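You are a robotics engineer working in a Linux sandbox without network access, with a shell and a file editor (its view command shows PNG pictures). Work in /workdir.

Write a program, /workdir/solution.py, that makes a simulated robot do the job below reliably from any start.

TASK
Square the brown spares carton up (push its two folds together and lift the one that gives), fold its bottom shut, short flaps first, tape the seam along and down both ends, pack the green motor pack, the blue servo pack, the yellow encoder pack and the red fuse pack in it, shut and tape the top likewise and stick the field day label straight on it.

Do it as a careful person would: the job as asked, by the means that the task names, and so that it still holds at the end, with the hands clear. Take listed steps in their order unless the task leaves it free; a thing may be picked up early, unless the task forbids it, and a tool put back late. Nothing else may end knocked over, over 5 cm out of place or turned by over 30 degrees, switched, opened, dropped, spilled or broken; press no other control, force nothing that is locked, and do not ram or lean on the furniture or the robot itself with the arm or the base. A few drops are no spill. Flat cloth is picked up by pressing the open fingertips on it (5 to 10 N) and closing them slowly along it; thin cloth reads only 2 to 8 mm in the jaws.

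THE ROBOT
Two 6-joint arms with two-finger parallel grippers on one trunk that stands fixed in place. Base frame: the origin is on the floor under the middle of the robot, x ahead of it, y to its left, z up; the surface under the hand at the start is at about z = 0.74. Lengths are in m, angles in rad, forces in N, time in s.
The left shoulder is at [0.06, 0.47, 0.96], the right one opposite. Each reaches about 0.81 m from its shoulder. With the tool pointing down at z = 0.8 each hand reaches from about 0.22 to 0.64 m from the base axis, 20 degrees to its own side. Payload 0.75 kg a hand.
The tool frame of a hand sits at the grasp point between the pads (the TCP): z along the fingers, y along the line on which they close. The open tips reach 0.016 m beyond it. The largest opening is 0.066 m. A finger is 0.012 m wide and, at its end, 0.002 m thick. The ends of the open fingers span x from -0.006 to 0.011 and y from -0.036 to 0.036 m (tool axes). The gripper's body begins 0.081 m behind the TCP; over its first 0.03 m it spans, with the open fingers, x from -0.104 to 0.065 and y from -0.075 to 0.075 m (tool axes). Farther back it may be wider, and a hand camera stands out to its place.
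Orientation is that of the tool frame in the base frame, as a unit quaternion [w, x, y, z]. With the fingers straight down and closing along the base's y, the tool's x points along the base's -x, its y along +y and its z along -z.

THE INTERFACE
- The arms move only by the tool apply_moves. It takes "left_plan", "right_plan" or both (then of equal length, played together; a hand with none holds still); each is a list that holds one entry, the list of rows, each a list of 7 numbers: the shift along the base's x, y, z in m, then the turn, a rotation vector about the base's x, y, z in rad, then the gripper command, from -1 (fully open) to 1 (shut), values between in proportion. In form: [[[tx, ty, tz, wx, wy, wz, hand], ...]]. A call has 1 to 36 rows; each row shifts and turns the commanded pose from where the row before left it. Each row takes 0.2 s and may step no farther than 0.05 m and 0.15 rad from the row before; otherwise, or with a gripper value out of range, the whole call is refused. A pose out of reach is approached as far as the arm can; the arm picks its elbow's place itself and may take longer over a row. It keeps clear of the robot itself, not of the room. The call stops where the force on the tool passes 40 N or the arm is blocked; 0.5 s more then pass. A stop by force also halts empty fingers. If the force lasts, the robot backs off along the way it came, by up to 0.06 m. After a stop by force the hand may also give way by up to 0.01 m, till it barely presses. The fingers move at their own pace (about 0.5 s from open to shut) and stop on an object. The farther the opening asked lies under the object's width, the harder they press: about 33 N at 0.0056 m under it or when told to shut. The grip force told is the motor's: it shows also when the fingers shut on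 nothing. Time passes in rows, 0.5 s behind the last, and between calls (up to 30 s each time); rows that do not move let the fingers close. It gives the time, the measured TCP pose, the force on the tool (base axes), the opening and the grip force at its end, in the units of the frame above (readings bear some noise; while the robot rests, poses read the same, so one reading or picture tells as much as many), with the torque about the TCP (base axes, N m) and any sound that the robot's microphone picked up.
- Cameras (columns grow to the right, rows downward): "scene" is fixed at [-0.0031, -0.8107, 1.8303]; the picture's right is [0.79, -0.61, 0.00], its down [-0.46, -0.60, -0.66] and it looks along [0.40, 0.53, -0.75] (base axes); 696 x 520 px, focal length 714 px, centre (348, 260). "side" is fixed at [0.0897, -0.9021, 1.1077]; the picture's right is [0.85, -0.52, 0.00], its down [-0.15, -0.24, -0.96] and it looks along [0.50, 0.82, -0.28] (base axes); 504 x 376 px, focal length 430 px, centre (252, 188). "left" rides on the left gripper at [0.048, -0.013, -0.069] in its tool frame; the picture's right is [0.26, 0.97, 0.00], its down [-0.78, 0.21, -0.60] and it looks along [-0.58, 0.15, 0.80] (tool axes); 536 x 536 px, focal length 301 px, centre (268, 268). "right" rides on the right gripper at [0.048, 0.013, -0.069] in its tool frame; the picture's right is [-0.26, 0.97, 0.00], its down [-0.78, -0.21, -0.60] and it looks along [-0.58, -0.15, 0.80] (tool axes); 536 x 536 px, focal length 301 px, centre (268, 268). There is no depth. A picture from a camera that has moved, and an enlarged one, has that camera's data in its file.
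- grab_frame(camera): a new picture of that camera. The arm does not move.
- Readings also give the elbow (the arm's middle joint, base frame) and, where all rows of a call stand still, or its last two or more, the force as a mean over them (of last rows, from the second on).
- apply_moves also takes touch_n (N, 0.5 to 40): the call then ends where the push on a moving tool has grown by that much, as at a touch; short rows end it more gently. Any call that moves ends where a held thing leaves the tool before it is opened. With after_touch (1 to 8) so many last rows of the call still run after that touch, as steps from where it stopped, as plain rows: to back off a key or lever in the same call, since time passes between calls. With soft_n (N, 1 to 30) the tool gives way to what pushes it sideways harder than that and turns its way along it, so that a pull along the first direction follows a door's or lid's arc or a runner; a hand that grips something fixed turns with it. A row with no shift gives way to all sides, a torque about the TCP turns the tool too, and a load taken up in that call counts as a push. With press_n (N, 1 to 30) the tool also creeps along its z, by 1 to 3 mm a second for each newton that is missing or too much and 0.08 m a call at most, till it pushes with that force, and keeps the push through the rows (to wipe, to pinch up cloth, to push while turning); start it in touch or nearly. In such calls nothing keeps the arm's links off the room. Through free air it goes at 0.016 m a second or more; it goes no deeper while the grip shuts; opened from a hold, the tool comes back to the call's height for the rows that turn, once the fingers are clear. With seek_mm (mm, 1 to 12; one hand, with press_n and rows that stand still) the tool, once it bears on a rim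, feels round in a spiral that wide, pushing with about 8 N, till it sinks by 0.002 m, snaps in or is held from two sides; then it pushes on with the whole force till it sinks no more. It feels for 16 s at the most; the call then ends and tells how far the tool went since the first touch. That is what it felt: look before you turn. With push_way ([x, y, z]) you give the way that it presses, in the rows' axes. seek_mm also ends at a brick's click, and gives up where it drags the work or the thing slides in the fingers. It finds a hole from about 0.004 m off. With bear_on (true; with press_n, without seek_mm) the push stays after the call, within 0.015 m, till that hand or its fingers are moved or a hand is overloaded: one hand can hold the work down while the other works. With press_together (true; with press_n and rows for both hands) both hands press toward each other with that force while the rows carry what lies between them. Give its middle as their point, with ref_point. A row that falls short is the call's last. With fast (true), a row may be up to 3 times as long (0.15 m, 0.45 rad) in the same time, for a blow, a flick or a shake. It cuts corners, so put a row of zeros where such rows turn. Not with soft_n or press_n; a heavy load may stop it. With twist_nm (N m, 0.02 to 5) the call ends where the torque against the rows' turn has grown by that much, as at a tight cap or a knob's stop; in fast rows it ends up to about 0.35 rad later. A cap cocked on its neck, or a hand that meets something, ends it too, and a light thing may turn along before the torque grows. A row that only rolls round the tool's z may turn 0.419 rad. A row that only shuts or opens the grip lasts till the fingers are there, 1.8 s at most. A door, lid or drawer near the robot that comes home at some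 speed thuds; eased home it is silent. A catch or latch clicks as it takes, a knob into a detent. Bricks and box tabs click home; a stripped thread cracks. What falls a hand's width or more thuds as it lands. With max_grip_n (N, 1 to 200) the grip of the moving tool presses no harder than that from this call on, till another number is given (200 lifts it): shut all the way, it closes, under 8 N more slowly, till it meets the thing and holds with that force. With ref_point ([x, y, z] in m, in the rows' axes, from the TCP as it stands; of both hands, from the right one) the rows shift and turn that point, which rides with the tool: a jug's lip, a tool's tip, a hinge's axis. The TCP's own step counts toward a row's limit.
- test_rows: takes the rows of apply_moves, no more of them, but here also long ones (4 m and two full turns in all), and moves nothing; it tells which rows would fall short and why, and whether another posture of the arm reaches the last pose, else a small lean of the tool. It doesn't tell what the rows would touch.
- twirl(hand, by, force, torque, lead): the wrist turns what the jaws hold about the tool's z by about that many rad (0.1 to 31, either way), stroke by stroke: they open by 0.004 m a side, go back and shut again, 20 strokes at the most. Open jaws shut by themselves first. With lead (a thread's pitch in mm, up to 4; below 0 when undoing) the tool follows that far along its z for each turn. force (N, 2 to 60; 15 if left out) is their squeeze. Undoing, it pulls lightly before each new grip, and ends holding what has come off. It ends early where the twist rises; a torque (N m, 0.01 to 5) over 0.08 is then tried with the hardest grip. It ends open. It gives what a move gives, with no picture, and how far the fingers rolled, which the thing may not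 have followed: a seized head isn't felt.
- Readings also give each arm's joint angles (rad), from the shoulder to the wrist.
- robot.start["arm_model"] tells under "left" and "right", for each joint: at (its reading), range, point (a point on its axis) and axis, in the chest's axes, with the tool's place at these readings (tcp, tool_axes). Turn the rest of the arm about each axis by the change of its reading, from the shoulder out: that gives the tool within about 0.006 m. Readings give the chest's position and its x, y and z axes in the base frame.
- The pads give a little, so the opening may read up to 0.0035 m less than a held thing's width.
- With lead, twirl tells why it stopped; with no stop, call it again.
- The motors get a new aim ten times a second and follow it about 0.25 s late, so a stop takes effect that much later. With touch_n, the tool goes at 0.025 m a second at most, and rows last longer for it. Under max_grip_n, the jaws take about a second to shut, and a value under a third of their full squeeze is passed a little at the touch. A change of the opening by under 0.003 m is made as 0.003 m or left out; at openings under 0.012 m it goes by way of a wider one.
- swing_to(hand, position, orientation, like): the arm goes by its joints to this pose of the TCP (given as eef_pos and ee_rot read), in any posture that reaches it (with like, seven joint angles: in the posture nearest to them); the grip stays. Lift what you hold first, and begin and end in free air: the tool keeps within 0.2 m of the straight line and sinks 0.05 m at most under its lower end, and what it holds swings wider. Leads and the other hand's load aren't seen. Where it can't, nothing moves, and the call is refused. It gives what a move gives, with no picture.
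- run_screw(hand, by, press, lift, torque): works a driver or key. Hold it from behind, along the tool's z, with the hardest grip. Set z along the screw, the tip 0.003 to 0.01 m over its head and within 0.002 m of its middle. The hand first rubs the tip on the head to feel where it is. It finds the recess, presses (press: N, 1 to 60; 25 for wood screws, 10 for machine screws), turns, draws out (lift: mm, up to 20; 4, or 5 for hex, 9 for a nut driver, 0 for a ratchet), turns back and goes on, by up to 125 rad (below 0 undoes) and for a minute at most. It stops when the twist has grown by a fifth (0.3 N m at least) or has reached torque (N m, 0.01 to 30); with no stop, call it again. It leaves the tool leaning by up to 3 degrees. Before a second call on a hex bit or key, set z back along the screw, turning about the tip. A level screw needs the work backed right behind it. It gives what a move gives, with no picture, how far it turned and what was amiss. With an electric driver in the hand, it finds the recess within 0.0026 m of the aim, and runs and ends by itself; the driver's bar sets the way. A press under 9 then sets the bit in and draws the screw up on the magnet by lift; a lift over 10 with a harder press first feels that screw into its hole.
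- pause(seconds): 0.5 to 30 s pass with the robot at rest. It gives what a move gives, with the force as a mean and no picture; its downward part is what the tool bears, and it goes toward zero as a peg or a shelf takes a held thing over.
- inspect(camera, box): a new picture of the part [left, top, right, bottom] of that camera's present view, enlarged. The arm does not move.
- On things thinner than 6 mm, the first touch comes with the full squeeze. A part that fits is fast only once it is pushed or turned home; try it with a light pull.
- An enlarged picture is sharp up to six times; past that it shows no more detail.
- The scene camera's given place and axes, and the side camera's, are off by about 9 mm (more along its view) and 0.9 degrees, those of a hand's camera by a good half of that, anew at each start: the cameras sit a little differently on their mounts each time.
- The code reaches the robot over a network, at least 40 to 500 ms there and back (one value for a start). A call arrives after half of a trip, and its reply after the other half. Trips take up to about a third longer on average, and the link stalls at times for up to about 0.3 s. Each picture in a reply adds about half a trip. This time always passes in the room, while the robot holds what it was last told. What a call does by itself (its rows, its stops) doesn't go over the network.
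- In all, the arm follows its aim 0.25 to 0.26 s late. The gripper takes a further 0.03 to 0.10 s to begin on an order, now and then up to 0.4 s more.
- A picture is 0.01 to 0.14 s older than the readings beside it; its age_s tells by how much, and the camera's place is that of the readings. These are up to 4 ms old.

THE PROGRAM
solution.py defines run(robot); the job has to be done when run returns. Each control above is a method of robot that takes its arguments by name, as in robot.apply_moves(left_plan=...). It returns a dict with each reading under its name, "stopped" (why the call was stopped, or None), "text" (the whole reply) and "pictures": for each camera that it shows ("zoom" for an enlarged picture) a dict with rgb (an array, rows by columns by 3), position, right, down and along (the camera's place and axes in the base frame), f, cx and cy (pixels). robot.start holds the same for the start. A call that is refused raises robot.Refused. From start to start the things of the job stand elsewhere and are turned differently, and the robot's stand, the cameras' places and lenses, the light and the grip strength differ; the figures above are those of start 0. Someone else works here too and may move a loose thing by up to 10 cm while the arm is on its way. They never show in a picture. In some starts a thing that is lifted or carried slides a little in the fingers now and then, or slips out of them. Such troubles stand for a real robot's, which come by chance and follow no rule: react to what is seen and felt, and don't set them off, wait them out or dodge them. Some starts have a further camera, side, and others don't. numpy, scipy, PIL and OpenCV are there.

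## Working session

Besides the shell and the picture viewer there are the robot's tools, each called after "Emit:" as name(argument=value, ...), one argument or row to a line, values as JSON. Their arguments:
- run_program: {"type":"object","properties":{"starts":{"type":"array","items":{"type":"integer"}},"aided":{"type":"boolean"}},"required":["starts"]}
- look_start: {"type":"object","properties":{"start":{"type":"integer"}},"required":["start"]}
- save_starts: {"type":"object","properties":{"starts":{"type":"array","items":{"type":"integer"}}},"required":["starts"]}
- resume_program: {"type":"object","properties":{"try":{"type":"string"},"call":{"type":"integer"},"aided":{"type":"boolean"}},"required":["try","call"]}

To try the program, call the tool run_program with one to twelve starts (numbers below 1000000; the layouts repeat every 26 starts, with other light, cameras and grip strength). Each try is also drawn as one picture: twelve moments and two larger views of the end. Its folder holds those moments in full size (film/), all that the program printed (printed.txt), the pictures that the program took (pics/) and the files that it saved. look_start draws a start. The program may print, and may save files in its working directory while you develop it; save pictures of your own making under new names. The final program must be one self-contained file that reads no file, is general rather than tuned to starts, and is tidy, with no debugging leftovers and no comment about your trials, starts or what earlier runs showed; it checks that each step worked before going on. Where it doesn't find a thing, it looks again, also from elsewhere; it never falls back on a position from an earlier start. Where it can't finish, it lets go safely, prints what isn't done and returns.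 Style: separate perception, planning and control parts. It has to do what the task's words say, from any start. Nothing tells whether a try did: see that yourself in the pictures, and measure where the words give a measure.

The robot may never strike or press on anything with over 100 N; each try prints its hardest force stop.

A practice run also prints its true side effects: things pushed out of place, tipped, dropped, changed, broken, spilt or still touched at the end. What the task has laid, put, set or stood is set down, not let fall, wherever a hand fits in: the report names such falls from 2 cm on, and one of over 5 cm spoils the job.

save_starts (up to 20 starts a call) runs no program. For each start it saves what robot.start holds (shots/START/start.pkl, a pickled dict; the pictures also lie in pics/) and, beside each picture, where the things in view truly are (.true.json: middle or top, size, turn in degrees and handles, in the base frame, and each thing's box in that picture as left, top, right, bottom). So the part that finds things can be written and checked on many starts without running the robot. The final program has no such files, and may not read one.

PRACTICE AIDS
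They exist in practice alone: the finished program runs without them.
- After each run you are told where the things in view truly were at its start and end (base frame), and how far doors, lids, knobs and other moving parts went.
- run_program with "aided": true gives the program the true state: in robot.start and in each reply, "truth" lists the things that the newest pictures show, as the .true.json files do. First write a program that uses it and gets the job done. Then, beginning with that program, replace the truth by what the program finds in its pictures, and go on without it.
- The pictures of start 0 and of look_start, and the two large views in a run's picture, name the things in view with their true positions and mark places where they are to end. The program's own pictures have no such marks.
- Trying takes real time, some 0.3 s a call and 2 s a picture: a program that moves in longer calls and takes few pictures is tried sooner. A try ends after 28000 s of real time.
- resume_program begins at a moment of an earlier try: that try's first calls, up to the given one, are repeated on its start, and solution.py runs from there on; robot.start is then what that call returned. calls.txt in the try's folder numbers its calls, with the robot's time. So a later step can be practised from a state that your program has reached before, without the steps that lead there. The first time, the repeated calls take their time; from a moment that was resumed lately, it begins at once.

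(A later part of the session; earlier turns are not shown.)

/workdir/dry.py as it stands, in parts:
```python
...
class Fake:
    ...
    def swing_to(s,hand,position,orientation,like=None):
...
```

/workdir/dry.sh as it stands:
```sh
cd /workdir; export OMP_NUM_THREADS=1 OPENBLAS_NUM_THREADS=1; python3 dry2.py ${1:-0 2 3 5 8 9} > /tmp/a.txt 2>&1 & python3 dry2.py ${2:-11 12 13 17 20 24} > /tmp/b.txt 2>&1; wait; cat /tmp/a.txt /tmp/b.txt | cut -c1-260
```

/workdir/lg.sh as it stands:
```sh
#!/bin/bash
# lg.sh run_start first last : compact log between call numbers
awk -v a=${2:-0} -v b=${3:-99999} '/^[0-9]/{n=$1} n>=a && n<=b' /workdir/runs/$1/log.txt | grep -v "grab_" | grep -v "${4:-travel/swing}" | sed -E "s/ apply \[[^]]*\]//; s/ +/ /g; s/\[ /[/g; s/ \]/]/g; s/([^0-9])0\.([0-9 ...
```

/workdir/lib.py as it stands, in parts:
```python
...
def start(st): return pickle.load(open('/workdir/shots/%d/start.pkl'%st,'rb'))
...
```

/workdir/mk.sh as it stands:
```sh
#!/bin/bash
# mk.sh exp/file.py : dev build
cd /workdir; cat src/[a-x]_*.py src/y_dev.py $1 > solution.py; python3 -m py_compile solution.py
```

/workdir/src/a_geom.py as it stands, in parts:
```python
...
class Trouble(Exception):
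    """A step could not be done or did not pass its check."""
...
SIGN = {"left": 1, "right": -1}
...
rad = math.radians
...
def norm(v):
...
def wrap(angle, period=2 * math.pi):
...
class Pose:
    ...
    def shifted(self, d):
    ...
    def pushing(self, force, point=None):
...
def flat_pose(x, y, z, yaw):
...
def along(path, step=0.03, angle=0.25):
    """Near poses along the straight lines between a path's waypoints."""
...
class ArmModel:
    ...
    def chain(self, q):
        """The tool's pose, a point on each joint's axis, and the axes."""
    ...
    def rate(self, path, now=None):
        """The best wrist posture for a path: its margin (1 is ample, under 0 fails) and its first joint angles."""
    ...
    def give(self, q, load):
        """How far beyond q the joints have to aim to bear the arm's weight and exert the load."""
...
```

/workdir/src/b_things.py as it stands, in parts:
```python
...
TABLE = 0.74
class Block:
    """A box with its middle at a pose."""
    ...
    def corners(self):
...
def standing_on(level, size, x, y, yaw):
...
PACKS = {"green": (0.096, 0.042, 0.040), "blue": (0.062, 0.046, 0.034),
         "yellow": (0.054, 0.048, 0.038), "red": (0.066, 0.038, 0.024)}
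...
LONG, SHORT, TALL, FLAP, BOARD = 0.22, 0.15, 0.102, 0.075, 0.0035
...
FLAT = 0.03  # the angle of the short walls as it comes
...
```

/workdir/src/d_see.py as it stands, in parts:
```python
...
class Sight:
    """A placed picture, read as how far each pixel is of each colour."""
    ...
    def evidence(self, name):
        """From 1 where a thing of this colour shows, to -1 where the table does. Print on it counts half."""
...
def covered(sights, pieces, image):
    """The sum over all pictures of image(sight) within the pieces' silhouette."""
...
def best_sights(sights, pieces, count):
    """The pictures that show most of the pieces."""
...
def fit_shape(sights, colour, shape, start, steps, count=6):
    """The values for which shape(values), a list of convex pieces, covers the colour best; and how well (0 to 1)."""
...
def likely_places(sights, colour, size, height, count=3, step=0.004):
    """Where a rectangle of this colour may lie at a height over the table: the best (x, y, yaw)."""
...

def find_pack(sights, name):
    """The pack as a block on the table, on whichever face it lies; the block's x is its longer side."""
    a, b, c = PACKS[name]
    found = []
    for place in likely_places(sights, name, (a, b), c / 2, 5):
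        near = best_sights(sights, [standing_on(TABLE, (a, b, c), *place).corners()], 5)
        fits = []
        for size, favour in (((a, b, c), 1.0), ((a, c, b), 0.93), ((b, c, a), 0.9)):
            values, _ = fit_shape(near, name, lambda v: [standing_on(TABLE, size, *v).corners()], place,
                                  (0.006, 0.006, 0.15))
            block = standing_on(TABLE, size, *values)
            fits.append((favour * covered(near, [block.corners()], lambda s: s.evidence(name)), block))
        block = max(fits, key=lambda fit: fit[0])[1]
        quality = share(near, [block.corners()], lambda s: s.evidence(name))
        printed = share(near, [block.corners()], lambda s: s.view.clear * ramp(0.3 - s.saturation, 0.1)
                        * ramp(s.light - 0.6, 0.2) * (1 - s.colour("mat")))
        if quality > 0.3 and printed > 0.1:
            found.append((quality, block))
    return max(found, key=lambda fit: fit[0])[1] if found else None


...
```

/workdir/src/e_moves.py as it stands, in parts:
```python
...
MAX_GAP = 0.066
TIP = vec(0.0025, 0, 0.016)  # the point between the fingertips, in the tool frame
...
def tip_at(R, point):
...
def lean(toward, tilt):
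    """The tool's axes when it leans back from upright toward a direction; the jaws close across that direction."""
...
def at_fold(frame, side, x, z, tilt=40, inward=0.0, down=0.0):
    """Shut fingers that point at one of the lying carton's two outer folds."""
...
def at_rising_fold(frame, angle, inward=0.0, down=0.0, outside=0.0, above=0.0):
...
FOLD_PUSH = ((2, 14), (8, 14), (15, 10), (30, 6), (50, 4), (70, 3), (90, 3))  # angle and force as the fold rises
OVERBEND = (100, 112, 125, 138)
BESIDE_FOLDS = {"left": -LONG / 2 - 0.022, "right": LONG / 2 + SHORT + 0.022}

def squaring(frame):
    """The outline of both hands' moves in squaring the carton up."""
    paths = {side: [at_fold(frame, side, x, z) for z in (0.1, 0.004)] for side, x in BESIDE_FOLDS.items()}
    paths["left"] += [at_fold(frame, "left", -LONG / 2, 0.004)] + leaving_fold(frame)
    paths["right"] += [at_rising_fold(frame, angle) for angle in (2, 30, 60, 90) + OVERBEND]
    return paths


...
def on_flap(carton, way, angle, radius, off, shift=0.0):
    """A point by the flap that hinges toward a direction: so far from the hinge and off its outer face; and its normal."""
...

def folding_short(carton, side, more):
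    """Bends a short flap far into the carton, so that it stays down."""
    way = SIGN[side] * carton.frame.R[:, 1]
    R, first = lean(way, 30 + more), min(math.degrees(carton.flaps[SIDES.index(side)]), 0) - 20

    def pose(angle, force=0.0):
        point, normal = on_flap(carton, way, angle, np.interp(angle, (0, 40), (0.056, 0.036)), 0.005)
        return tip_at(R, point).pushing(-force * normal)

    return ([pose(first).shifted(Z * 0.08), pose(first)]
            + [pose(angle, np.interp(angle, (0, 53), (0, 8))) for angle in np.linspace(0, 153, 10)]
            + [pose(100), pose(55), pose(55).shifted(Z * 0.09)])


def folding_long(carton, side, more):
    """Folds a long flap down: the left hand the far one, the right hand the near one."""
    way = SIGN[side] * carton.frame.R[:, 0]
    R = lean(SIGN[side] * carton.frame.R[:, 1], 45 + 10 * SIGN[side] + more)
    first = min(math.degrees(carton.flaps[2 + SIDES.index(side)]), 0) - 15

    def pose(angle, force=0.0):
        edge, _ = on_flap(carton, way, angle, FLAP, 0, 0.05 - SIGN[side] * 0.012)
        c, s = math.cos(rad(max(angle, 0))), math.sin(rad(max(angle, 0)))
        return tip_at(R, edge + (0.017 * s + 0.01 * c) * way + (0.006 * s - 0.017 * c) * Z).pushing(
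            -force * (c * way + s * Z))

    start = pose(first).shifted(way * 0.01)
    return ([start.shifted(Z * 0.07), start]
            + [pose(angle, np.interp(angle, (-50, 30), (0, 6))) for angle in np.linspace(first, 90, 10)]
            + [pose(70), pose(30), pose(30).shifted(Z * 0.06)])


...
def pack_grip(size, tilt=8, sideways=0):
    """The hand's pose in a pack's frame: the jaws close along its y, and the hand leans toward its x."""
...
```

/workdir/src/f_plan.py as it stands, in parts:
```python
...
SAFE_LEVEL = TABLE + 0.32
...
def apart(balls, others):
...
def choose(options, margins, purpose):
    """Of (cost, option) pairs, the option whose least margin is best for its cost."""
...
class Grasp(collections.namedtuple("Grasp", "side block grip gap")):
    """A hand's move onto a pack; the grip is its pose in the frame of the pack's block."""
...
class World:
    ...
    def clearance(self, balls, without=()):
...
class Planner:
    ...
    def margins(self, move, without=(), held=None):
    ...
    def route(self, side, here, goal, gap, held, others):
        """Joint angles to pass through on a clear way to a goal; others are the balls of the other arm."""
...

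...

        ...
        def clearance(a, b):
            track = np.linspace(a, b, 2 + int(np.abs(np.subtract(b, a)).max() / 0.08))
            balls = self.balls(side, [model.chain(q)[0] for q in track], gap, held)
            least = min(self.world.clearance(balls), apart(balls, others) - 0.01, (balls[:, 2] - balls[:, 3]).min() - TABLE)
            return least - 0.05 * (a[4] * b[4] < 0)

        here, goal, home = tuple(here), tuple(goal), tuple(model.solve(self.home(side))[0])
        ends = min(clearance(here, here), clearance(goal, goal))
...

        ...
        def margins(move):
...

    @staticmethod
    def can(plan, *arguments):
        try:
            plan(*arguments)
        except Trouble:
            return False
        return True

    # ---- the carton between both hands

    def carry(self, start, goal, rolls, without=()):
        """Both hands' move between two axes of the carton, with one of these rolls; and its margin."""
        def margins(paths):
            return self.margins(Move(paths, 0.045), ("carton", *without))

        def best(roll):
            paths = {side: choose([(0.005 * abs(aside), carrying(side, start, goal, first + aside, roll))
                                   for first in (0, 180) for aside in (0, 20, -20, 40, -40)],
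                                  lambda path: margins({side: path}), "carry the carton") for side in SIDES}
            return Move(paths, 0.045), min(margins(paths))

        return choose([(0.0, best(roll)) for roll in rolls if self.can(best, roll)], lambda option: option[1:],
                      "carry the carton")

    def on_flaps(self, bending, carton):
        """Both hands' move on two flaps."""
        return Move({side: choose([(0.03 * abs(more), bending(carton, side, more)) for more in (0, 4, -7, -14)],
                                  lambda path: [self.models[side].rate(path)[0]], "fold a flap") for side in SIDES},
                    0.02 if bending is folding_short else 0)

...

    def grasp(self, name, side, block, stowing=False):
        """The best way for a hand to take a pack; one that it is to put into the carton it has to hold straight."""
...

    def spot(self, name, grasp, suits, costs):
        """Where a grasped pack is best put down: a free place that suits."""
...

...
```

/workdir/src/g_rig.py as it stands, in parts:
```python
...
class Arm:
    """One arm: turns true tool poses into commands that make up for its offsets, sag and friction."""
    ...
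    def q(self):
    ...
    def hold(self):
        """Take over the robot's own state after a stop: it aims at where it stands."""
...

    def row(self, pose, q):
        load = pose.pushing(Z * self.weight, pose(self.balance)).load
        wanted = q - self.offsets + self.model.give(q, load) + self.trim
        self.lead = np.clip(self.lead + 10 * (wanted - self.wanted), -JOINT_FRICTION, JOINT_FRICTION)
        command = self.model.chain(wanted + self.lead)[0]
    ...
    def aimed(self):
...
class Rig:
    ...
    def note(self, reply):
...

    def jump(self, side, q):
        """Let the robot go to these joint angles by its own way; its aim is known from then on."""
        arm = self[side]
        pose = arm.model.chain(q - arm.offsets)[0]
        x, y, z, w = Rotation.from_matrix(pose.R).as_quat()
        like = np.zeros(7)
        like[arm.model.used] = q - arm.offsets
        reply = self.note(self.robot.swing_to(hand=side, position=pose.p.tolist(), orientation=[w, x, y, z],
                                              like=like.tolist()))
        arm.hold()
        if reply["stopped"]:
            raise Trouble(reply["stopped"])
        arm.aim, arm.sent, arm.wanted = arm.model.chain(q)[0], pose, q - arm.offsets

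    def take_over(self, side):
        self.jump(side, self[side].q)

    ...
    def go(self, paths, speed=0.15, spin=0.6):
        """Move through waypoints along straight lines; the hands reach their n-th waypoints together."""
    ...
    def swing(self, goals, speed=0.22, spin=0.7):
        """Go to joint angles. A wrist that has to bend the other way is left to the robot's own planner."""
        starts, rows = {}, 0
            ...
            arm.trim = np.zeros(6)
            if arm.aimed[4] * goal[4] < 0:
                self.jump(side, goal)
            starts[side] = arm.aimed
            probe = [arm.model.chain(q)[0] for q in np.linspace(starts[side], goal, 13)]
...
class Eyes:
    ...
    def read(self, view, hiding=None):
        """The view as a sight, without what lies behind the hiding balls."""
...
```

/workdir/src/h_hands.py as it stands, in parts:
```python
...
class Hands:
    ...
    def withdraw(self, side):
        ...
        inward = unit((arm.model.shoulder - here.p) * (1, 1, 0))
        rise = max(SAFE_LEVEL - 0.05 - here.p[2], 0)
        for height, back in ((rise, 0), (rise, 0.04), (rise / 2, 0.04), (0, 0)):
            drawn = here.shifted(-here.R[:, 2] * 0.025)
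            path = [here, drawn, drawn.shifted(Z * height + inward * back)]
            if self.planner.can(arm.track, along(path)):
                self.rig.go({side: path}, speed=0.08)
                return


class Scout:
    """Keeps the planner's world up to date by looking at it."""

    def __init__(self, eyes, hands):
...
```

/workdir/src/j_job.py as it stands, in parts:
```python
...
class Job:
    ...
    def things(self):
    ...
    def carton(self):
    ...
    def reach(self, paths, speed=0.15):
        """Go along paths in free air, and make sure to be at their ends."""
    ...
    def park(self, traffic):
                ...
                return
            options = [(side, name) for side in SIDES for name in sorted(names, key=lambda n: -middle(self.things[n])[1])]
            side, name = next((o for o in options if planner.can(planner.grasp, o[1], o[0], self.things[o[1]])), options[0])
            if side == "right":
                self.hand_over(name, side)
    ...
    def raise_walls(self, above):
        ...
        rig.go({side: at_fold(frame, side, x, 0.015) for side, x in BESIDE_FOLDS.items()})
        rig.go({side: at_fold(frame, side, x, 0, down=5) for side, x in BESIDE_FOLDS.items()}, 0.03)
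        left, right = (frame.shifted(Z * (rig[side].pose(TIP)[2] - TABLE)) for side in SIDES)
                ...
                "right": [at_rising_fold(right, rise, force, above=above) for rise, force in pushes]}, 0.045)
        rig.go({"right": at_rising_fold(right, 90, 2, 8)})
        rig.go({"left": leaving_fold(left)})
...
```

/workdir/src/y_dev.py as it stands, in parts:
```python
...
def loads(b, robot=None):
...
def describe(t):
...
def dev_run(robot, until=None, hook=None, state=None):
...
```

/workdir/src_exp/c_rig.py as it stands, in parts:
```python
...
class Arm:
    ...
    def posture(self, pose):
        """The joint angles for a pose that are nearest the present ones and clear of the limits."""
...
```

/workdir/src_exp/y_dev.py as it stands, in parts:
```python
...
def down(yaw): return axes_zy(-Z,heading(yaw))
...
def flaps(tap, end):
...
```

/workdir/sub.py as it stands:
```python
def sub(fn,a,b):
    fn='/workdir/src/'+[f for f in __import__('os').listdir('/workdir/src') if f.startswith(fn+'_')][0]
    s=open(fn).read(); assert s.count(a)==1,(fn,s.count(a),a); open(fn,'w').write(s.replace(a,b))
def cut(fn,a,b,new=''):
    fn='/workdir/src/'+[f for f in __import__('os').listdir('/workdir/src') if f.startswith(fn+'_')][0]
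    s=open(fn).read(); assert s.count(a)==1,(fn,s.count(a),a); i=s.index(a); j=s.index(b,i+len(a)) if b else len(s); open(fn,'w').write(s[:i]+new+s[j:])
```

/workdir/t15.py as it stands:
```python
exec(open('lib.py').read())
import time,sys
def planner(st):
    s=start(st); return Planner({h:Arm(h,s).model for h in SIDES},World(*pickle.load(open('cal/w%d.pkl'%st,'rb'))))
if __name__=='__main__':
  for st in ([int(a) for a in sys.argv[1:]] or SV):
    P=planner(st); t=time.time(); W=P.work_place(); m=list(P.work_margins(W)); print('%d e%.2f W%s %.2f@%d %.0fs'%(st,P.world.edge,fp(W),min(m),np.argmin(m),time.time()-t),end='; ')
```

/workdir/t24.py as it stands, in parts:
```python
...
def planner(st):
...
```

View /workdir/v/a.png

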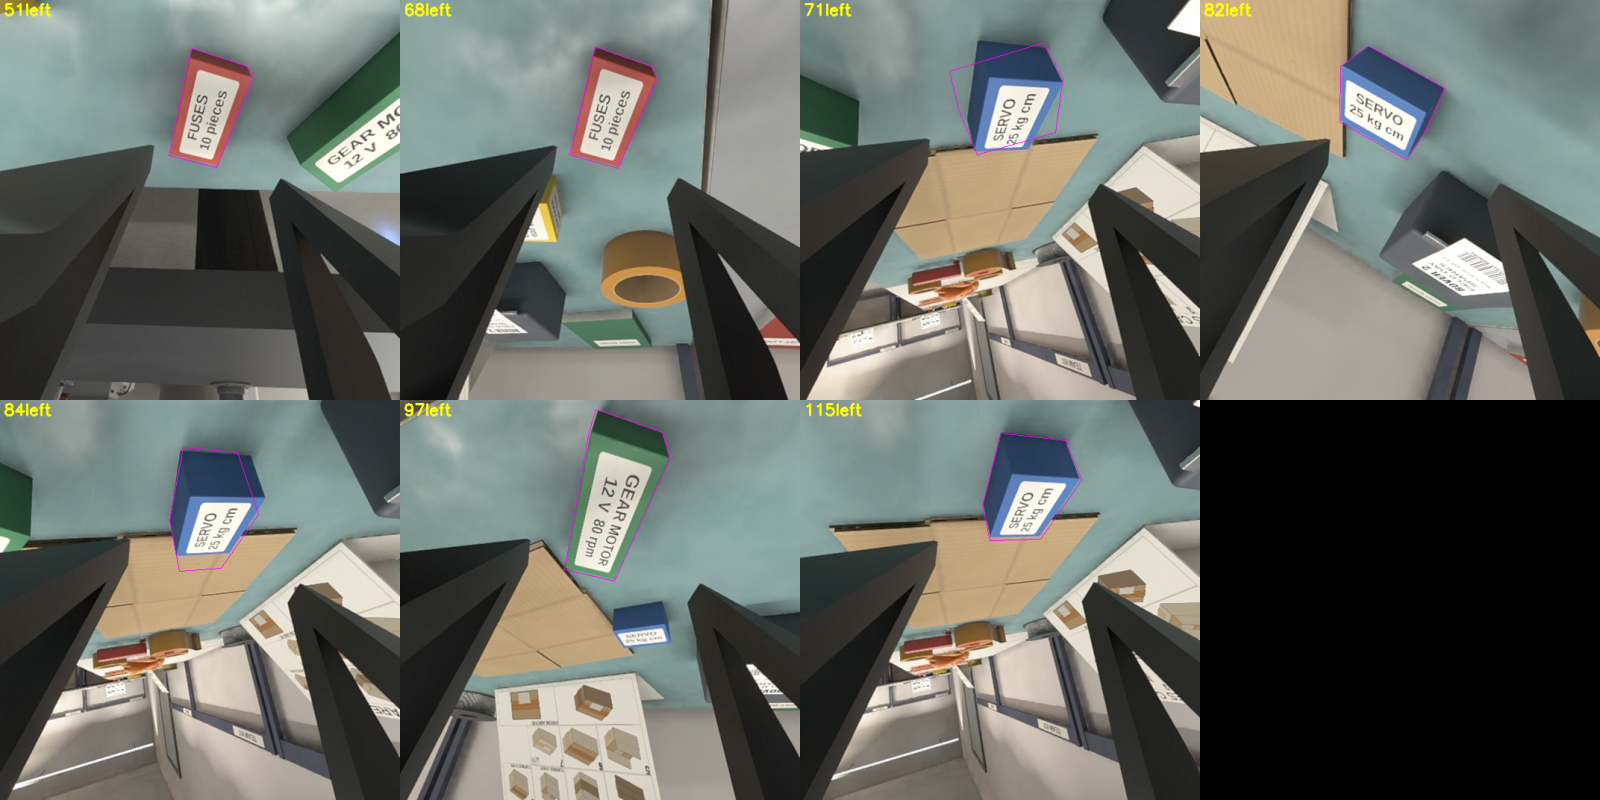

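```bash
cd /workdir && cat > ed.py <<'E'
from sub import *
cut('d','def find_pack(sights, name):','        block = max(fits','''def find_pack(sights, name):
    """The pack as a block on the table, on whichever face it lies; the block's x is its longer side."""
    a, b, c = PACKS[name]
    found = []
    for place in likely_places(sights, name, (a, b), c / 2, 5):
        near = best_sights(sights, [standing_on(TABLE, (a, b, c), *place).corners()], 5)
        fits = []
        for (size, favour), spun in itertools.product((((a, b, c), 1.0), ((a, c, b), 0.92), ((b, c, a), 0.9)), range(4)):
            values, _ = fit_shape(near, name, lambda v: [standing_on(TABLE, size, *v).corners()],
                                  place + Z * spun * math.pi / 4, (0.006, 0.006, 0.15))
            block = standing_on(TABLE, size, *values)
            fits.append((favour * covered(near, [block.corners()], lambda s: s.evidence(name)), block))
''')
cut('f','    def grasp(self, name, side, block, stowing=False):','    def spot(','''    @staticmethod
    def grasps(side, block, stowing=False):
        """A hand's ways to take a pack, with their costs; one that it is to put into the carton it has to hold straight."""
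        leans = itertools.product((8, 0, 16), [(0, 0)]) if stowing else itertools.product(
            (8, 0, 16, 24, 32, 40), ((0, 0), (9, 0), (-9, 0), (17, 0), (-17, 0), (0, 14), (0, -14)))
        for (tilt, (sideways, askew)), spun, play in itertools.product(leans, map(block.spun, range(4)), (0.026, 0.018, 0.011)):
            width = spun.size[1] + 0.006 * bool(askew)
            if width < (min(block.size[:2]) + 0.001 if stowing else 0.056):
                gripped = Block(spun.pose * flat_pose(0, 0, 0, rad(askew)), spun.size)
                yield (0.012 * abs(tilt - 8) + 0.03 * abs(sideways) + 0.02 * abs(askew)
                       + 20 * (0.026 - play + width - min(block.size[:2])),
                       Grasp(side, gripped, pack_grip(spun.size, tilt, sideways), min(width + play, MAX_GAP)))

    def grasp(self, name, side, block, stowing=False):
        return choose(self.grasps(side, block, stowing), lambda grasp: self.margins(grasp, (name,)), "take the %s pack" % name)

    def first_to_move(self, names):
        """Which of these packs is best moved first, and by which hand. The right one has to hand it over."""
        options = [(cost + 0.25 * (side == "right") - 0.1 * grasp.block.pose.p[1], (name, grasp)) for name in names
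                   for side in SIDES for cost, grasp in self.grasps(side, self.world.things[name])]
        name, grasp = choose(options, lambda option: self.margins(option[1], option[:1]), "take a pack out of the way")
        return name, grasp.side

''')
cut('j','            options = [(side, name) for side in SIDES','            if side == "right":','''            name, side = planner.first_to_move(names)
''')
# squaring
cut('j','        rig.go({side: at_fold(frame, side, x, 0, down=5)','        rig.go({"right": at_rising_fold(right, 90, 2, 8)})','''        rig.go({side: at_fold(frame, side, x, 0, down=2) for side, x in BESIDE_FOLDS.items()}, 0.03)
        left, right = (frame.shifted(Z * (rig[side].pose(TIP)[2] - TABLE)) for side in SIDES)
        angle = angle if angle > 10 else math.degrees(FLAT)
        rig.go({"left": at_fold(left, "left", BESIDE_FOLDS["left"], 0.004)})
        self.reach({"left": at_fold(left, "left", STOP_AT_FOLD, 0.004),
                    "right": at_rising_fold(right, angle, outside=0.015, above=above)}, 0.05)
        rig.go({"left": at_fold(left, "left", STOP_AT_FOLD, 0, down=3)}, 0.03)
        pushes = [(angle, 3)] + [(rise, force) for rise, force in FOLD_PUSH if rise > angle]
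        rig.go({"left": [at_fold(left, "left", STOP_AT_FOLD, 0, inward=force / 3, down=3) for _, force in pushes],
                "right": [at_rising_fold(right, rise, force, above=above) for rise, force in pushes]}, 0.045)
''')
sub('e','''BESIDE_FOLDS = {''','''STOP_AT_FOLD = -LONG / 2 - 0.006  # where the left fingers stand, for the carton to be pushed against
BESIDE_FOLDS = {''')
sub('e','''[at_fold(frame, "left", -LONG / 2, 0.004)]''','''[at_fold(frame, "left", STOP_AT_FOLD, 0.004)]''')
# withdraw
cut('h','''        rise = max(SAFE_LEVEL - 0.05 - here.p[2], 0)
        for height''','\n\nclass Scout','''        rise = max(SAFE_LEVEL - 0.05 - here.p[2], 0)
        for height, back in ((rise, 0), (rise, 0.04), (rise / 2, 0.04), (0, 0)) * (rise > 0):
            drawn = here.shifted(-here.R[:, 2] * 0.025)
            path = [here, drawn, drawn.shifted(Z * height + inward * back)]
            if self.planner.can(arm.track, along(path)):
                self.rig.go({side: path}, speed=0.08)
                break
        self.rig.take_over(side)
''')
cut('f','''            balls = self.balls(side, [model.chain(q)[0] for q in track], gap, held)
''','''        here, goal, home = tuple(here)''','''            poses = [model.chain(q)[0] for q in track]
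            balls = self.balls(side, poses, gap, held)
            least = min(self.world.clearance(balls), apart(balls, others) - 0.01, (balls[:, 2] - balls[:, 3]).min() - TABLE)
            if a[4] * b[4] > 0:
                return least
            tips = np.array([pose.p for pose in poses])
            strays = np.linalg.norm(tips - np.linspace(tips[0], tips[-1], len(tips)), axis=1).max()
            return least - 0.05 if strays < 0.18 and tips[:, 2].min() > tips[[0, -1], 2].min() - 0.04 else -1.0

''')
E
python3 ed.py && cat > t26.py <<'E'
exec(open('lib.py').read())
import sys,time
for f in sorted(glob.glob('runs/0[56][1789]_start*/f_*find_pack.pkl')):
    V,a,r=loads(open(f,'rb').read()); S=[Sight(v,g) for v,g in V]; t=time.time(); n=find_pack(S,a[0])
    if r is None or n is None or norm(n.pose.p-r.pose.p)>0.002 or abs(wrap(n.pose.yaw-r.pose.yaw,math.pi))>0.04: print(f[5:],a[0],describe(r),describe(n),'%.1f'%(time.time()-t))
E
python3 t26.py; bash dry.sh
```

```text
057_start13/f_067_find_pack.pkl yellow block(0.403 0.244 55.2) h0.038 block(0.403 0.241 145.6) h0.038 0.2
057_start13/f_100_find_pack.pkl green None None 0.1
057_start13/f_102_find_pack.pkl green None None 0.1
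057_start13/f_104_find_pack.pkl green None None 0.1
057_start13/f_106_find_pack.pkl green None None 0.2
057_start13/f_183_find_pack.pkl yellow block(0.405 0.243 55.4) h0.038 block(0.405 0.239 146.7) h0.038 0.2
057_start13/f_193_find_pack.pkl yellow block(0.404 0.242 53.6) h0.038 block(0.404 0.239 146.5) h0.038 0.2
057_start8/f_088_find_pack.pkl yellow block(0.422 -0.125 13.9) h0.038 block(0.423 -0.126 108.3) h0.038 0.2
061_start0/f_071_find_pack.pkl blue block(0.517 -0.033 22.0) h0.034 block(0.517 -0.034 91.6) h0.034 0.2
061_start0/f_084_find_pack.pkl blue block(0.522 -0.047 93.5) h0.046 block(0.527 -0.049 95.4) h0.034 0.2
061_start8/f_104_find_pack.pkl yellow block(0.302 0.300 7.2) h0.038 block(0.301 0.298 99.9) h0.038 0.2
0 ok 867 94 (-0.005, ['fold', 'bend']) (np.float64(0.22), ['<module>', 'tape']) lrllllll cpu13
apart 0.5174279973595887 [[-0.218  0.185  2.111 -1.885 -1.579  0.818]
 [ 0.721 -0.359  1.825 -0.     1.607 -0.001]] [array([0.39 , 0.349, 1.   ]), array([0.257, 0.297, 1.094])] other [ 0.33 -0.36  1.06]
2 sticking the label on: there is no room or no reach to move the left hand ['label', 'carry', 'locate', 'look', 'begin', 'travel', 'route', 'route', 'choose'] needed 0.000 here 0.153 goal 0.237 817 92 (-0.005, ['fold', 'bend']) (np.float64(0.24), ['square', '
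apart 0.5210348094582421 [[-0.239  0.108  2.224 -1.899 -1.582  0.779]
 [ 0.769 -0.431  1.883  0.     1.62  -0.001]] [array([0.36 , 0.348, 1.   ]), array([0.233, 0.303, 1.094])] other [ 0.33 -0.36  1.06]
3 sticking the label on: there is no room or no reach to move the left hand ['label', 'carry', 'locate', 'look', 'begin', 'travel', 'route', 'route', 'choose'] needed 0.000 here 0.025 goal 0.231 864 105 (-0.005, ['fold', 'bend']) (np.float64(0.25), ['begin', '
5 ok 911 101 (-0.005, ['fold', 'bend']) (np.float64(0.22), ['<module>', 'tape']) lrllllll cpu24
8 ok 942 113 (-0.005, ['fold', 'bend']) (np.float64(0.19), ['begin', 'travel']) lrllll cpu55
apart 0.517490760472316 [[-0.159  0.394  1.801 -1.94  -1.725  0.526]
 [ 0.721 -0.359  1.825 -0.     1.606 -0.001]] [array([0.432, 0.343, 0.999]), array([0.257, 0.297, 1.094])] other [ 0.33 -0.36  1.06]
9 sticking the label on: there is no room or no reach to move the left hand ['label', 'carry', 'locate', 'look', 'begin', 'travel', 'route', 'route', 'choose'] needed 0.000 here 0.036 goal 0.236 869 101 (-0.005, ['fold', 'bend']) (np.float64(0.22), ['<module>'
apart 0.06305029445341094 [[ 0.98   0.467  1.635 -1.893 -0.429  0.045]
 [ 0.388 -0.337  1.928 -0.001  1.377  0.007]] [array([ 0.323, -0.064,  0.935]), array([0.33, 0.36, 1.06])] other [ 0.367 -0.135  0.956]
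11 clearing the hands: there is no room or no reach to move the left hand ['finish', 'rest', 'travel', 'route', 'route', 'choose'] needed 0.000 here 0.053 goal 0.249 816 92 (-0.017, ['fold', 'bend']) (np.float64(0.31), ['return_gun', 'reach']) lrlllll cpu35
12 ok 867 92 (-0.005, ['fold', 'bend']) (np.float64(0.23), ['<module>', 'tape']) lrllll cpu19
apart 0.48146279619010124 [[-0.09   0.301  1.956 -1.829 -1.568  1.225]
 [ 0.742 -0.199  1.68  -0.     1.592 -0.001]] [array([0.422, 0.309, 0.999]), array([0.29 , 0.26 , 1.094])] other [ 0.33 -0.36  1.06]
13 sticking the label on: there is no room or no reach to move the left hand ['label', 'carry', 'locate', 'look', 'begin', 'travel', 'route', 'route', 'choose'] needed 0.000 here 0.050 goal 0.237 902 108 (-0.005, ['fold', 'bend']) (np.float64(0.22), ['<module>
apart 0.4475931793218215 [[ 0.021  0.165  2.141 -1.727 -1.403  0.85 ]
 [ 0.842 -0.174  1.654  0.     1.593 -0.001]] [array([0.39 , 0.269, 1.   ]), array([0.272, 0.232, 1.094])] other [ 0.33 -0.36  1.06]
17 sticking the label on: there is no room or no reach to move the left hand ['label', 'carry', 'locate', 'look', 'begin', 'travel', 'route', 'route', 'choose'] needed 0.000 here 0.067 goal 0.237 862 104 (-0.005, ['fold', 'bend']) (np.float64(0.22), ['<module>
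apart 0.06304622927267757 [[ 0.998  0.563  1.465 -2.013 -0.512  0.143]
 [ 0.388 -0.338  1.929 -0.001  1.377  0.007]] [array([ 0.32 , -0.097,  0.935]), array([0.33, 0.36, 1.06])] other [ 0.358 -0.171  0.956]
20 clearing the hands: there is no room or no reach to move the left hand ['finish', 'rest', 'travel', 'route', 'route', 'choose'] needed 0.000 here 0.053 goal 0.249 858 99 (-0.005, ['fold', 'bend']) (np.float64(0.22), ['<module>', 'tape']) lrlllll cpu24
24 ok 897 104 (-0.006, ['fold', 'bend']) (np.float64(0.23), ['return_gun', 'reach']) lrllll cpu42
```

```bash
cd /workdir && cat > ed.py <<'E'
from sub import *
cut('f','''            poses = [model.chain(q)[0] for q in track]
''','''        here, goal, home = tuple(here)''','''            balls = self.balls(side, [model.chain(q)[0] for q in track], gap, held)
            return min(self.world.clearance(balls), apart(balls, others) - 0.01, (balls[:, 2] - balls[:, 3]).min() - TABLE)

''')
cut('g','    def row(self, pose, q):','        self.lead = np.clip','''    def bearing_load(self, pose, q):
        """The joint angles to aim at for the hand to be at a pose, whose true joint angles are q."""
        return q - self.offsets + self.model.give(q, pose.pushing(Z * self.weight, pose(self.balance)).load)

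    def row(self, pose, q):
        wanted = self.bearing_load(pose, q) + self.trim
''')
cut('g','    def jump(self, side, q):','    def take_over','''    def jump(self, side, q):
        """Let the robot go to these near joint angles by its own way; its aim is known from then on."""
        arm = self[side]
        aim = arm.model.chain(q)[0]
        wanted, like = arm.bearing_load(aim, q), np.zeros(7)
        like[arm.model.used] = wanted
        command = arm.model.chain(wanted)[0]
        x, y, z, w = Rotation.from_matrix(command.R).as_quat()
        reply = self.note(self.robot.swing_to(hand=side, position=command.p.tolist(), orientation=[w, x, y, z],
                                              like=like.tolist()))
        arm.hold()
        if reply["stopped"]:
            raise Trouble(reply["stopped"])
        arm.aim, arm.sent, arm.wanted = aim, command, wanted

''')
sub('g','''"""Go to joint angles. A wrist that has to bend the other way is left to the robot's own planner."""''','''"""Go to joint angles. The robot's own planner takes a wrist through its straight posture."""''')
sub('g','''            if arm.aimed[4] * goal[4] < 0:
                self.jump(side, goal)
''','''            here = arm.aimed
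            if here[4] * goal[4] < 0:
                parts = np.clip((np.copysign(0.25, (here[4], goal[4])) - here[4]) / (goal[4] - here[4]), 0, 1)
                self.swing({side: here + parts[0] * (goal - here)}, speed, spin)
                self.jump(side, here + parts[1] * (goal - here))
''')
E
python3 ed.py && bash dry.sh "2 3 9" "11 13 20"; cat > exp/r.py <<'E'
def run(robot): dev_run(robot, until=6, state='061_start8:204')
E
./mk.sh exp/r.py
```

```text
2 ok 905 97 (-0.005, ['fold', 'bend']) (np.float64(0.24), ['square', 'raise_walls']) lrllllll cpu30
3 ok 952 110 (-0.005, ['fold', 'bend']) (np.float64(0.25), ['begin', 'travel']) lrllllll cpu37
9 ok 960 106 (-0.005, ['fold', 'bend']) (np.float64(0.22), ['<module>', 'tape']) lrllllll cpu30
11 ok 841 92 (-0.017, ['fold', 'bend']) (np.float64(0.31), ['return_gun', 'reach']) lrllllll cpu34
13 ok 991 113 (-0.005, ['fold', 'bend']) (np.float64(0.22), ['<module>', 'tape']) lrllllll cpu34
20 ok 885 99 (-0.005, ['fold', 'bend']) (np.float64(0.22), ['<module>', 'tape']) lrllllll cpu21
```

Emit:
resume_program(
  try="061_start8",
  call=204,
  aided=true,
)

```text
start 8: the program crashed; ended at 549 s after 82 calls; force stops 1, the hardest at 42 N; side effects: sp carton front bottom is still touched; sp carton back bottom is still touched; picture: runs/062_start8/film.png
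truly, at the start (base frame, m): brown spares carton middle [0.383, -0.287, 0.742], turned -7.0 degrees; green motor pack middle [0.329, 0.038, 0.76], turned -167.0 degrees; brown spares carton inside top [0.377, -0.331, 0.818], turned -7.0 degrees; blue servo pack middle [0.58, -0.101, 0.757], turned 53.0 degrees; yellow encoder pack middle [0.421, -0.121, 0.759], turned 109.0 degrees; red fuse pack middle [0.402, 0.117, 0.752], turned 161.0 degrees; field day label middle [0.501, 0.013, 0.815], turned -90.0 degrees; brown spares carton left bottom flap middle [0.337, -0.367, 0.748], turned to 0.0 degrees (shut 90.0, open 0.0); brown spares carton front bottom flap middle [0.371, -0.375, 0.742], turned to 0.0 degrees (shut 90.0, open 0.0); brown spares carton left wall middle [0.348, -0.282, 0.748], turned to 2.0 degrees (shut 90.0, open 0.0); brown spares carton back bottom flap middle [0.52, -0.394, 0.751], turned to 0.0 degrees (shut 90.0, open 0.0); brown spares carton back wall middle [0.532, -0.306, 0.751], turned to 178.0 degrees (shut 90.0, open 0.0); brown spares carton left top flap middle [0.359, -0.198, 0.748], turned to 0.0 degrees (shut 90.0, open 0.0); brown spares carton right bottom flap middle [0.555, -0.395, 0.744], turned to -0.0 degrees (shut 90.0, open 0.0); brown spares carton front top flap middle [0.394, -0.199, 0.742], turned to 0.0 degrees (shut 90.0, open 0.0); red tape gun middle [0.433, -0.629, 0.769], turned 15.0 degrees
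truly, at the end (base frame, m): brown spares carton middle [0.325, -0.23, 0.866], turned -55.0 degrees; green motor pack middle [0.419, 0.342, 0.76], turned -19.0 degrees; brown spares carton inside top [0.388, -0.186, 0.911], turned -55.0 degrees; blue servo pack middle [0.556, 0.387, 0.757], turned 171.0 degrees; yellow encoder pack middle [0.296, 0.302, 0.759], turned 100.0 degrees; red fuse pack middle [0.395, 0.244, 0.752], turned -42.0 degrees; field day label middle [0.501, 0.013, 0.815], turned -90.0 degrees; brown spares carton back bottom flap middle [0.444, -0.145, 0.955], turned to 11.3 degrees (shut 90.0, open 0.0); brown spares carton front bottom flap middle [0.339, -0.221, 0.951], turned to 25.7 degrees (shut 90.0, open 0.0); brown spares carton left bottom flap middle [0.345, -0.125, 0.918], turned to 82.5 degrees (shut 90.0, open 0.0); brown spares carton back wall middle [0.45, -0.14, 0.866], turned to 89.6 degrees (shut 90.0, open 0.0); brown spares carton left wall middle [0.323, -0.094, 0.866], turned to 90.4 degrees (shut 90.0, open 0.0); brown spares carton right bottom flap middle [0.43, -0.246, 0.917], turned to 84.6 degrees (shut 90.0, open 0.0); brown spares carton back top flap middle [0.449, -0.141, 0.778], turned to 1.9 degrees (shut 90.0, open 0.0); brown spares carton right wall middle [0.452, -0.277, 0.866], turned to 90.4 degrees (shut 90.0, open 0.0); brown spares carton left top flap middle [0.328, -0.101, 0.783], turned to 13.8 degrees (shut 90.0, open 0.0)
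truly, parts that move: brown spares carton left bottom flap turns from 90 (shut) to 0 (open) degrees: 0 at the start, 0 to 135 on the way, 82.5 at the end; brown spares carton front bottom flap turns from 90 (shut) to 0 (open) degrees: 0 at the start, -1.5 to 25.7 on the way, 25.7 at the end; brown spares carton left wall turns from 90 (shut) to 0 (open) degrees: 2 at the start, 2 to 135.1 on the way, 90.4 at the end; brown spares carton back bottom flap turns from 90 (shut) to 0 (open) degrees: 0 at the start, 0 to 11.6 on the way, 11.3 at the end; brown spares carton back wall turns from 90 (shut) to 0 (open) degrees: 178 at the start, 45 to 178 on the way, 89.6 at the end; brown spares carton left top flap turns from 90 (shut) to 0 (open) degrees: 0 at the start, 0 to 13.9 on the way, 13.8 at the end; brown spares carton right bottom flap turns from 90 (shut) to 0 (open) degrees: -0 at the start, -0.4 to 140.3 on the way, 84.6 at the end; brown spares carton front top flap turns from 90 (shut) to 0 (open) degrees: 0 at the start, -1 to 1.3 on the way, -1 at the end
Trouble in folding its bottom shut: stopped in row 15 (right hand): the force on the tool passed its limit at 42 N (the readings are from after the stop); the commanded pose is now the measured one.
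Traceback (most recent call last):
  File "solution.py", line 2032, in attempt
    step()
    ~~~~^^
  File "solution.py", line 2241, in fold
    if self.bend(folding_long, 8, 52)[2:].min() < 30:
       ~~~~~~~~~^^^^^^^^^^^^^^^^^^^^^
  File "solution.py", line 2230, in bend
    self.rig.go(part(move, 2, -3), 0.045)
    ~~~~~~~~~~~^^^^^^^^^^^^^^^^^^^^^^^^^^
  File "solution.py", line 1769, in go
    self.play(steps)
    ~~~~~~~~~^^^^^^^
  File "solution.py", line 1747, in play
    raise Trouble(reply["stopped"])
<run_path>.Trouble: stopped in row 15 (right hand): the force on the tool passed its limit at 42 N (the readings are from after the stop); the commanded pose is now the measured one

During handling of the above exception, another exception occurred:

Traceback (most recent call last):
  File "solution.py", line 2482, in run
    def run(robot): dev_run(robot, until=6, state='061_start8:204')
                    ~~~~~~~^^^^^^^^^^^^^^^^^^^^^^^^^^^^^^^^^^^^^^^^
  File "solution.py", line 2479, in dev_run
    if not job.attempt(words, step): print('FAILED at', i, tap.n); return job
           ~~~~~~~~~~~^^^^^^^^^^^^^
  File "solution.py", line 2036, in attempt
    self.recover()
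    ~~~~~~~~~~~~^^
  File "solution.py", line 2053, in recover
    action()
    ~~~~~~^^
  File "solution.py", line 1892, in withdraw
    for height, back in ((rise, 0), (rise, 0.04), (rise / 2, 0.04), (0, 0)) * (rise > 0):
                        ~~~~~~~~~~~~~~~~~~~~~~~~~~~~~~~~~~~~~~~~~~~~~~~~~~~~^~~~~~~~~~~~
TypeError: can't multiply sequence by non-int of type 'numpy.bool'
```

```bash
cd /workdir && W=230 ./lg.sh 062_start8 214 300 "travel/swing\|settle\|set_jaws\|swing/swing"
```

```text
216 394s attempt/square/raise_walls |l p[.337 .003 .769] e[1 2 1] f[-1 3 2] g0 |r p[.352 -.433 .768] e[0 -1 1] f[-1 0 2] g0
217 395s attempt/square/raise_walls |l p[.338 .004 .754] e[2 2 1] f[-5 7 10] g0 |r p[.352 -.433 .753] e[0 -1 1] f[-6 0 17] g0
218 396s attempt/square/raise_walls |l p[.337 .003 .756] e[1 1 -1] f[0 0 -3] g0
219 398s square/raise_walls/reach |l p[.336 -.014 .76] e[-1 0 2] f[-2 4 1] g0 |r p[.35 -.425 .76] e[-2 1 0] f[3 0 -3] g0
222 401s attempt/square/raise_walls |l p[.337 -.014 .754] e[0 0 0] f[0 2 10] g0
223 409s attempt/square/raise_walls |l p[.344 -.01 .754] e[7 5 0] f[0 3 12] g0 |r p[.347 -.254 .91] e[1 2 2] f[-2 -3 3] g0
224 411s attempt/square/raise_walls |r p[.347 -.255 .91] e[2 1 2] f[2 -1 21] g0
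225 414s attempt/square/raise_walls |l p[.332 .129 .895] e[0 -1 1] f[3 -2 -2] g0
226 417s attempt/square/raise_walls |r p[.355 -.159 .868] e[14 -14 10] f[-8 -20 30] g0
227 pause {'seconds': 8} 426s square/raise_walls/pause |l p[.33 .13 .896] e[-2 1 2] f[2 -2 -2] g0 |r p[.355 -.155 .868] e[14 -10 10] f[-4 -15 28] g0
228 431s attempt/square/raise_walls |r p[.346 -.263 .988] e[1 -1 0] f[0 0 -2] g0
# find_sleeve sleeve(.317 -.139 -102.3) 95 .1s TRUE in [.272, -.128, .818] y-101.0 tNone bb=0 bt=-9 bw=85 lb=0 lt=13 lw=94 rb=0 rt=0 rw=94
# STEP 3 standing it bottom up 234
244 459s stand/carry/reach |l p[.348 .015 .835] e[-1 0 1] f[-3 3 3] g45 |r p[.29 -.281 .832] e[0 -1 0] f[-1 -1 2] g45
245 461s attempt/stand/carry |l p[.346 -.006 .827] e[2 1 3] f[0 12 2] g45 |r p[.298 -.261 .823] e[4 -2 1] f[-3 -11 -2] g45
246 468s attempt/stand/carry |l p[.319 -.082 .902] e[0 0 0] f[-5 10 1] g45 |r p[.425 -.32 .901] e[0 -3 1] f[0 -7 2] g45
247 470s attempt/stand/carry |l p[.319 -.082 .869] e[1 -1 4] f[-7 13 2] g45 |r p[.426 -.32 .868] e[1 -3 4] f[2 -8 7] g46
248 474s attempt/stand/carry |l p[.302 -.045 1.037] e[0 0 -1] f[0 0 -3] g45 |r p[.442 -.356 1.035] e[0 -2 -1] f[0 1 -2] g45
# find_carton carton(.370 -.203 25.6) inv [23. 6. -0. -1.] .1s TRUE in [.365, -.192, .911] y-64.0 tNone bb=0 bw=92 fb=-1 ft=1 lb=0 lt=13 lw=87 rb=0 rw=87
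# STEP 4 folding its bottom shut 256
264 498s fold/bend/reach |l p[.308 -.074 .981] e[-1 0 2] f[1 -1 1] g20 |r p[.43 -.331 .98] e[-1 0 0] f[0 1 2] g20
267 506s attempt/fold/bend |l p[.332 -.117 .909] e[5 -2 11] f[15 -28 8] g20 |r p[.409 -.276 .907] e[-3 15 8] f[-12 12 18] g20
268 pause {'seconds': 10} 517s fold/bend/pause |l p[.333 -.115 .909] e[5 0 11] f[12 -25 8] g20 |r p[.41 -.274 .906] e[-2 17 8] f[-10 12 18] g20
269 520s attempt/fold/bend |l p[.329 -.121 1.044] e[-1 0 1] f[-5 8 -3] g20 |r p[.41 -.287 1.042] e[1 -2 -1] f[0 0 -2] g20
# find_carton carton(.371 -.201 27.4) inv [90. 90. -1. -1.] .1s TRUE in [.366, -.191, .911] y-62.0 tNone bb=0 bw=91 fb=-1 ft=-1 lb=80 lt=13 lw=88 rb=84 rw=88
283 542s fold/bend/reach |l p[.455 -.101 .986] e[3 2 3] f[0 -1 2] g0 |r p[.242 -.208 .985] e[1 -2 -1] f[0 0 1] g0
286 548s attempt/fold/bend STOP=stopped in row 15 (right hand): the force on the tool passed its limit at 42 N ;  |l p[.437 -.105 .975] e[73 43 41] f[0 3 0] g0 |r p[.311 -.176 .985] e[-17 -15 47] f[-1 -1 6] g0 || stopped in row 15
# TROUBLE stopped in row 15 (right hand): the force on the tool passed its limit at 42 N ; 
```

```bash
cd /workdir && grep -n "^def short\|^def long" -A3 src_exp/y_dev_old.py | cut -c1-260; cat exp/e22.py | cut -c1-260; grep -l "150" runs/0[345]*/printed.txt | while read f; do echo $f; grep "^150\|^free\|^max\|^1[3-6][0-9] " $f | cut -c1-200; done | head -50; python3 -c "
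exec(open('lib.py').read())
m=Arm('left',start(0)).model; print(m.upper,m.fore,m.hand,m.ranges)"
```

```text
221:def short(B, H, s, th, r=0.036, dz=0, F=0):
222-    ey = B.R[:, 1]; t = rad(th); k = SG[s]; R = lean(bearing(k * ey), rad(33 if k > 0 else 28))
223-    return at(R, TIP, B((0, k * (0.112 - r * math.sin(t) + 0.006 * math.cos(t)), H + r * math.cos(t) + 0.004 * math.sin(t) + dz))).pushing(F * (-k * ey * math.cos(t) - Z * math.sin(t)))
224:def long(B, H, s, th, dz=0, F=0, da=0):
225-    ex, ey = B.R[:, 0], B.R[:, 1]; t = rad(th); k = SG[s]; R = lean(bearing(k * ey), rad(55 if k > 0 else 35))
226-    u = max(t, 0); a = 0.077 - 0.075 * math.sin(t) + 0.017 * math.sin(u) + 0.010 * math.cos(u) + da; z = H + 0.075 * math.cos(t) - 0.017 * math.cos(u) + 0.006 * math.sin(u) + dz
227-    return at(R, TIP, B((k * a, 0.05 - k * 0.012, z))).pushing(F * (-k * ex * math.cos(u) - Z * math.sin(u)))
def run(robot):
    tap,rig=begin(robot,'028:129'); tip=vec(0.0025,0,0.016)
    B=box(tap); ex,ey=B.R[:,0],B.R[:,1]; sg={'left':1,'right':-1}; H=0.173
    def st(tag):
        tap.grab_frame(camera='scene'); show(rig,tag); print('   ',flaps(tap,'bottom'),tap.truth['carton inside']['top'],tap.truth['carton inside']['yaw'],tap.truth['carton left wall']['now'],tap.n)
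    def short(s,th,r=0.036,dz=0,F=0):
        t=rad(th); k=sg[s]; tilt=rad(33 if k>0 else 28)
        R=axes_zx(-k*ey*math.sin(tilt)-Z*math.cos(tilt),k*ey*math.cos(tilt)-Z*math.sin(tilt))
        return at(R,tip,B((0,k*(0.112-r*math.sin(t)+0.006*math.cos(t)),H+r*math.cos(t)+0.004*math.sin(t)+dz))).pushing(F*(-k*ey*math.cos(t)-Z*math.sin(t)))
    rig.go({s:short(s,55) for s in SIDES},jaws={s:0.02 for s in SIDES}); st('at')
    for top,hold in ((125,10),(150,3),(150,15)):
        rig.go({s:[short(s,t,F=8*min(1,(t-55)/50)) for t in np.linspace(55,top,6)[1:]] for s in SIDES},speed=0.04); st(str(top))
        rig.pause(hold); snap(tap,'short','side',B((0,0,0.22)),0.4)
        rig.go({s:[short(s,100),short(s,55)] for s in SIDES},speed=0.08); st('free')
    rig.pause(10); st('10s')
runs/030_start25/printed.txt
runs/034_start25/printed.txt
free |l p[ 0.421 -0.059  0.947] e[ 1.  0. -5.] r[0. 0. 0.] f[ 7. -8. -1.] g19.9 |r p[ 0.412 -0.244  0.953] e[ 1. -1.  1.] r[-0.  0. -0.] f[-1.  0. -2.] g19.9
150 |l p[ 0.41  -0.064  0.908] e[-11.  -7.   9.] r[-0. -0. -1.] f[  5. -17.  10.] g20.2 |r p[ 0.416 -0.243  0.911] e[ 5.  3. 11.] r[ 1. -1. -1.] f[ 1.  9. 26.] g19.9
free |l p[ 0.421 -0.059  0.946] e[ 1.  0. -6.] r[ 0.  0. -0.] f[ 4. -4. -1.] g19.9 |r p[ 0.412 -0.243  0.953] e[1. 0. 1.] r[ 0. -0. -0.] f[-1.  1. -3.] g19.9
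150 |l p[ 0.415 -0.063  0.905] e[-6. -6.  7.] r[-1. -0. -0.] f[  7. -21.   7.] g19.9 |r p[ 0.406 -0.234  0.906] e[-5. 12.  7.] r[1. 0. 0.] f[ 1. 12. 20.] g19.9
free |l p[ 0.421 -0.06   0.947] e[-0. -0. -5.] r[0. 0. 0.] f[ 6. -8.  1.] g19.9 |r p[ 0.413 -0.244  0.955] e[ 2. -1.  3.] r[-0. -0. -0.] f[ 0. -0. -3.] g19.9
runs/044_start25/printed.txt
runs/052_start25/printed.txt
150 l=110.4 r=142.5 f=-63.5? b=-58.9? [ 0.413 -0.187] 27.6 443
free l=60.3 r=77.1 f=-63.5 b=-58.9 [ 0.415 -0.191] 27.6 446
free l=60.6 r=77.0 f=4.7 b=5.5 [ 0.453 -0.162] 31.0 462
runs/053_start25/printed.txt
150 l=132.1 r=138.8 f=-63.5 b=-58.9? [ 0.411 -0.188] 27.3 455
free l=79.6 r=83.8 f=-63.5 b=-58.8 [ 0.411 -0.188] 27.3 457
0.3058608507148308 0.29998934981095576 0.1998328551565032 [[-3.054  3.054]
 [-1.815  1.222]
 [ 0.035  3.107]
 [-3.054  3.054]
 [-1.833  2.199]
 [-3.054  3.054]]
```

```bash
cd /workdir && cat > ed.py <<'E'
from sub import *
cut('e','def folding_short(carton, side, more):','def folding_long','''def folding_short(carton, side, more):
    """Bends a short flap far into the carton, so that it stays down. The hand rights itself to clear the hinge."""
    way = SIGN[side] * carton.frame.R[:, 1]
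    first = min(math.degrees(carton.flaps[SIDES.index(side)]), 0) - 20

    def pose(angle, force=0.0):
        point, normal = on_flap(carton, way, angle, np.interp(angle, (0, 40), (0.056, 0.036)), 0.005)
        return tip_at(lean(way, np.interp(angle, (100, 150), (31, 15)) + more), point).pushing(-force * normal)

    return ([pose(first).shifted(Z * 0.08), pose(first)]
            + [pose(angle, np.interp(angle, (0, 53), (0, 7))) for angle in np.linspace(0, 156, 11)]
            + [pose(100), pose(55), pose(55).shifted(Z * 0.09)])


''')
sub('f','''for more in (0, 4, -7, -14)],
                                  lambda path: [self.models[side].rate(path)[0]], "fold a flap")''','''for more in (0, 2, 4, -7, -14)],
                                  lambda path: [2 * self.models[side].rate(path)[0]], "fold a flap")''')
sub('h','''((rise, 0), (rise, 0.04), (rise / 2, 0.04), (0, 0)) * (rise > 0):''','''((rise, 0), (rise, 0.04), (rise / 2, 0.04), (0, 0)) if rise else ():''')
E
python3 ed.py && python3 t15.py; cat > exp/r.py <<'E'
def run(robot): dev_run(robot, until=6, state='062_start8:256')
E
./mk.sh exp/r.py
```

```text
0 e0.29 W(0.400 -0.180 30.0) 0.54@11 5s; 2 e0.29 W(0.400 -0.180 30.0) 0.54@11 4s; 3 e0.27 W(0.400 -0.180 30.0) 0.55@11 4s; 5 e0.28 W(0.400 -0.180 30.0) 0.55@11 3s; 8 e0.23 W(0.370 -0.200 25.0) 0.37@11 11s; 9 e0.28 W(0.400 -0.180 30.0) 0.54@11 3s; 11 e0.29 W(0.410 -0.140 35.0) 0.43@23 22s; 12 e0.29 W(0.390 -0.180 30.0) 0.43@0 9s; 13 e0.29 W(0.400 -0.180 30.0) 0.55@11 3s; 17 e0.28 W(0.400 -0.180 30.0) 0.54@11 3s; 20 e0.28 W(0.400 -0.180 30.0) 0.55@11 3s; 24 e0.29 W(0.400 -0.180 30.0) 0.54@11 7s; 
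```

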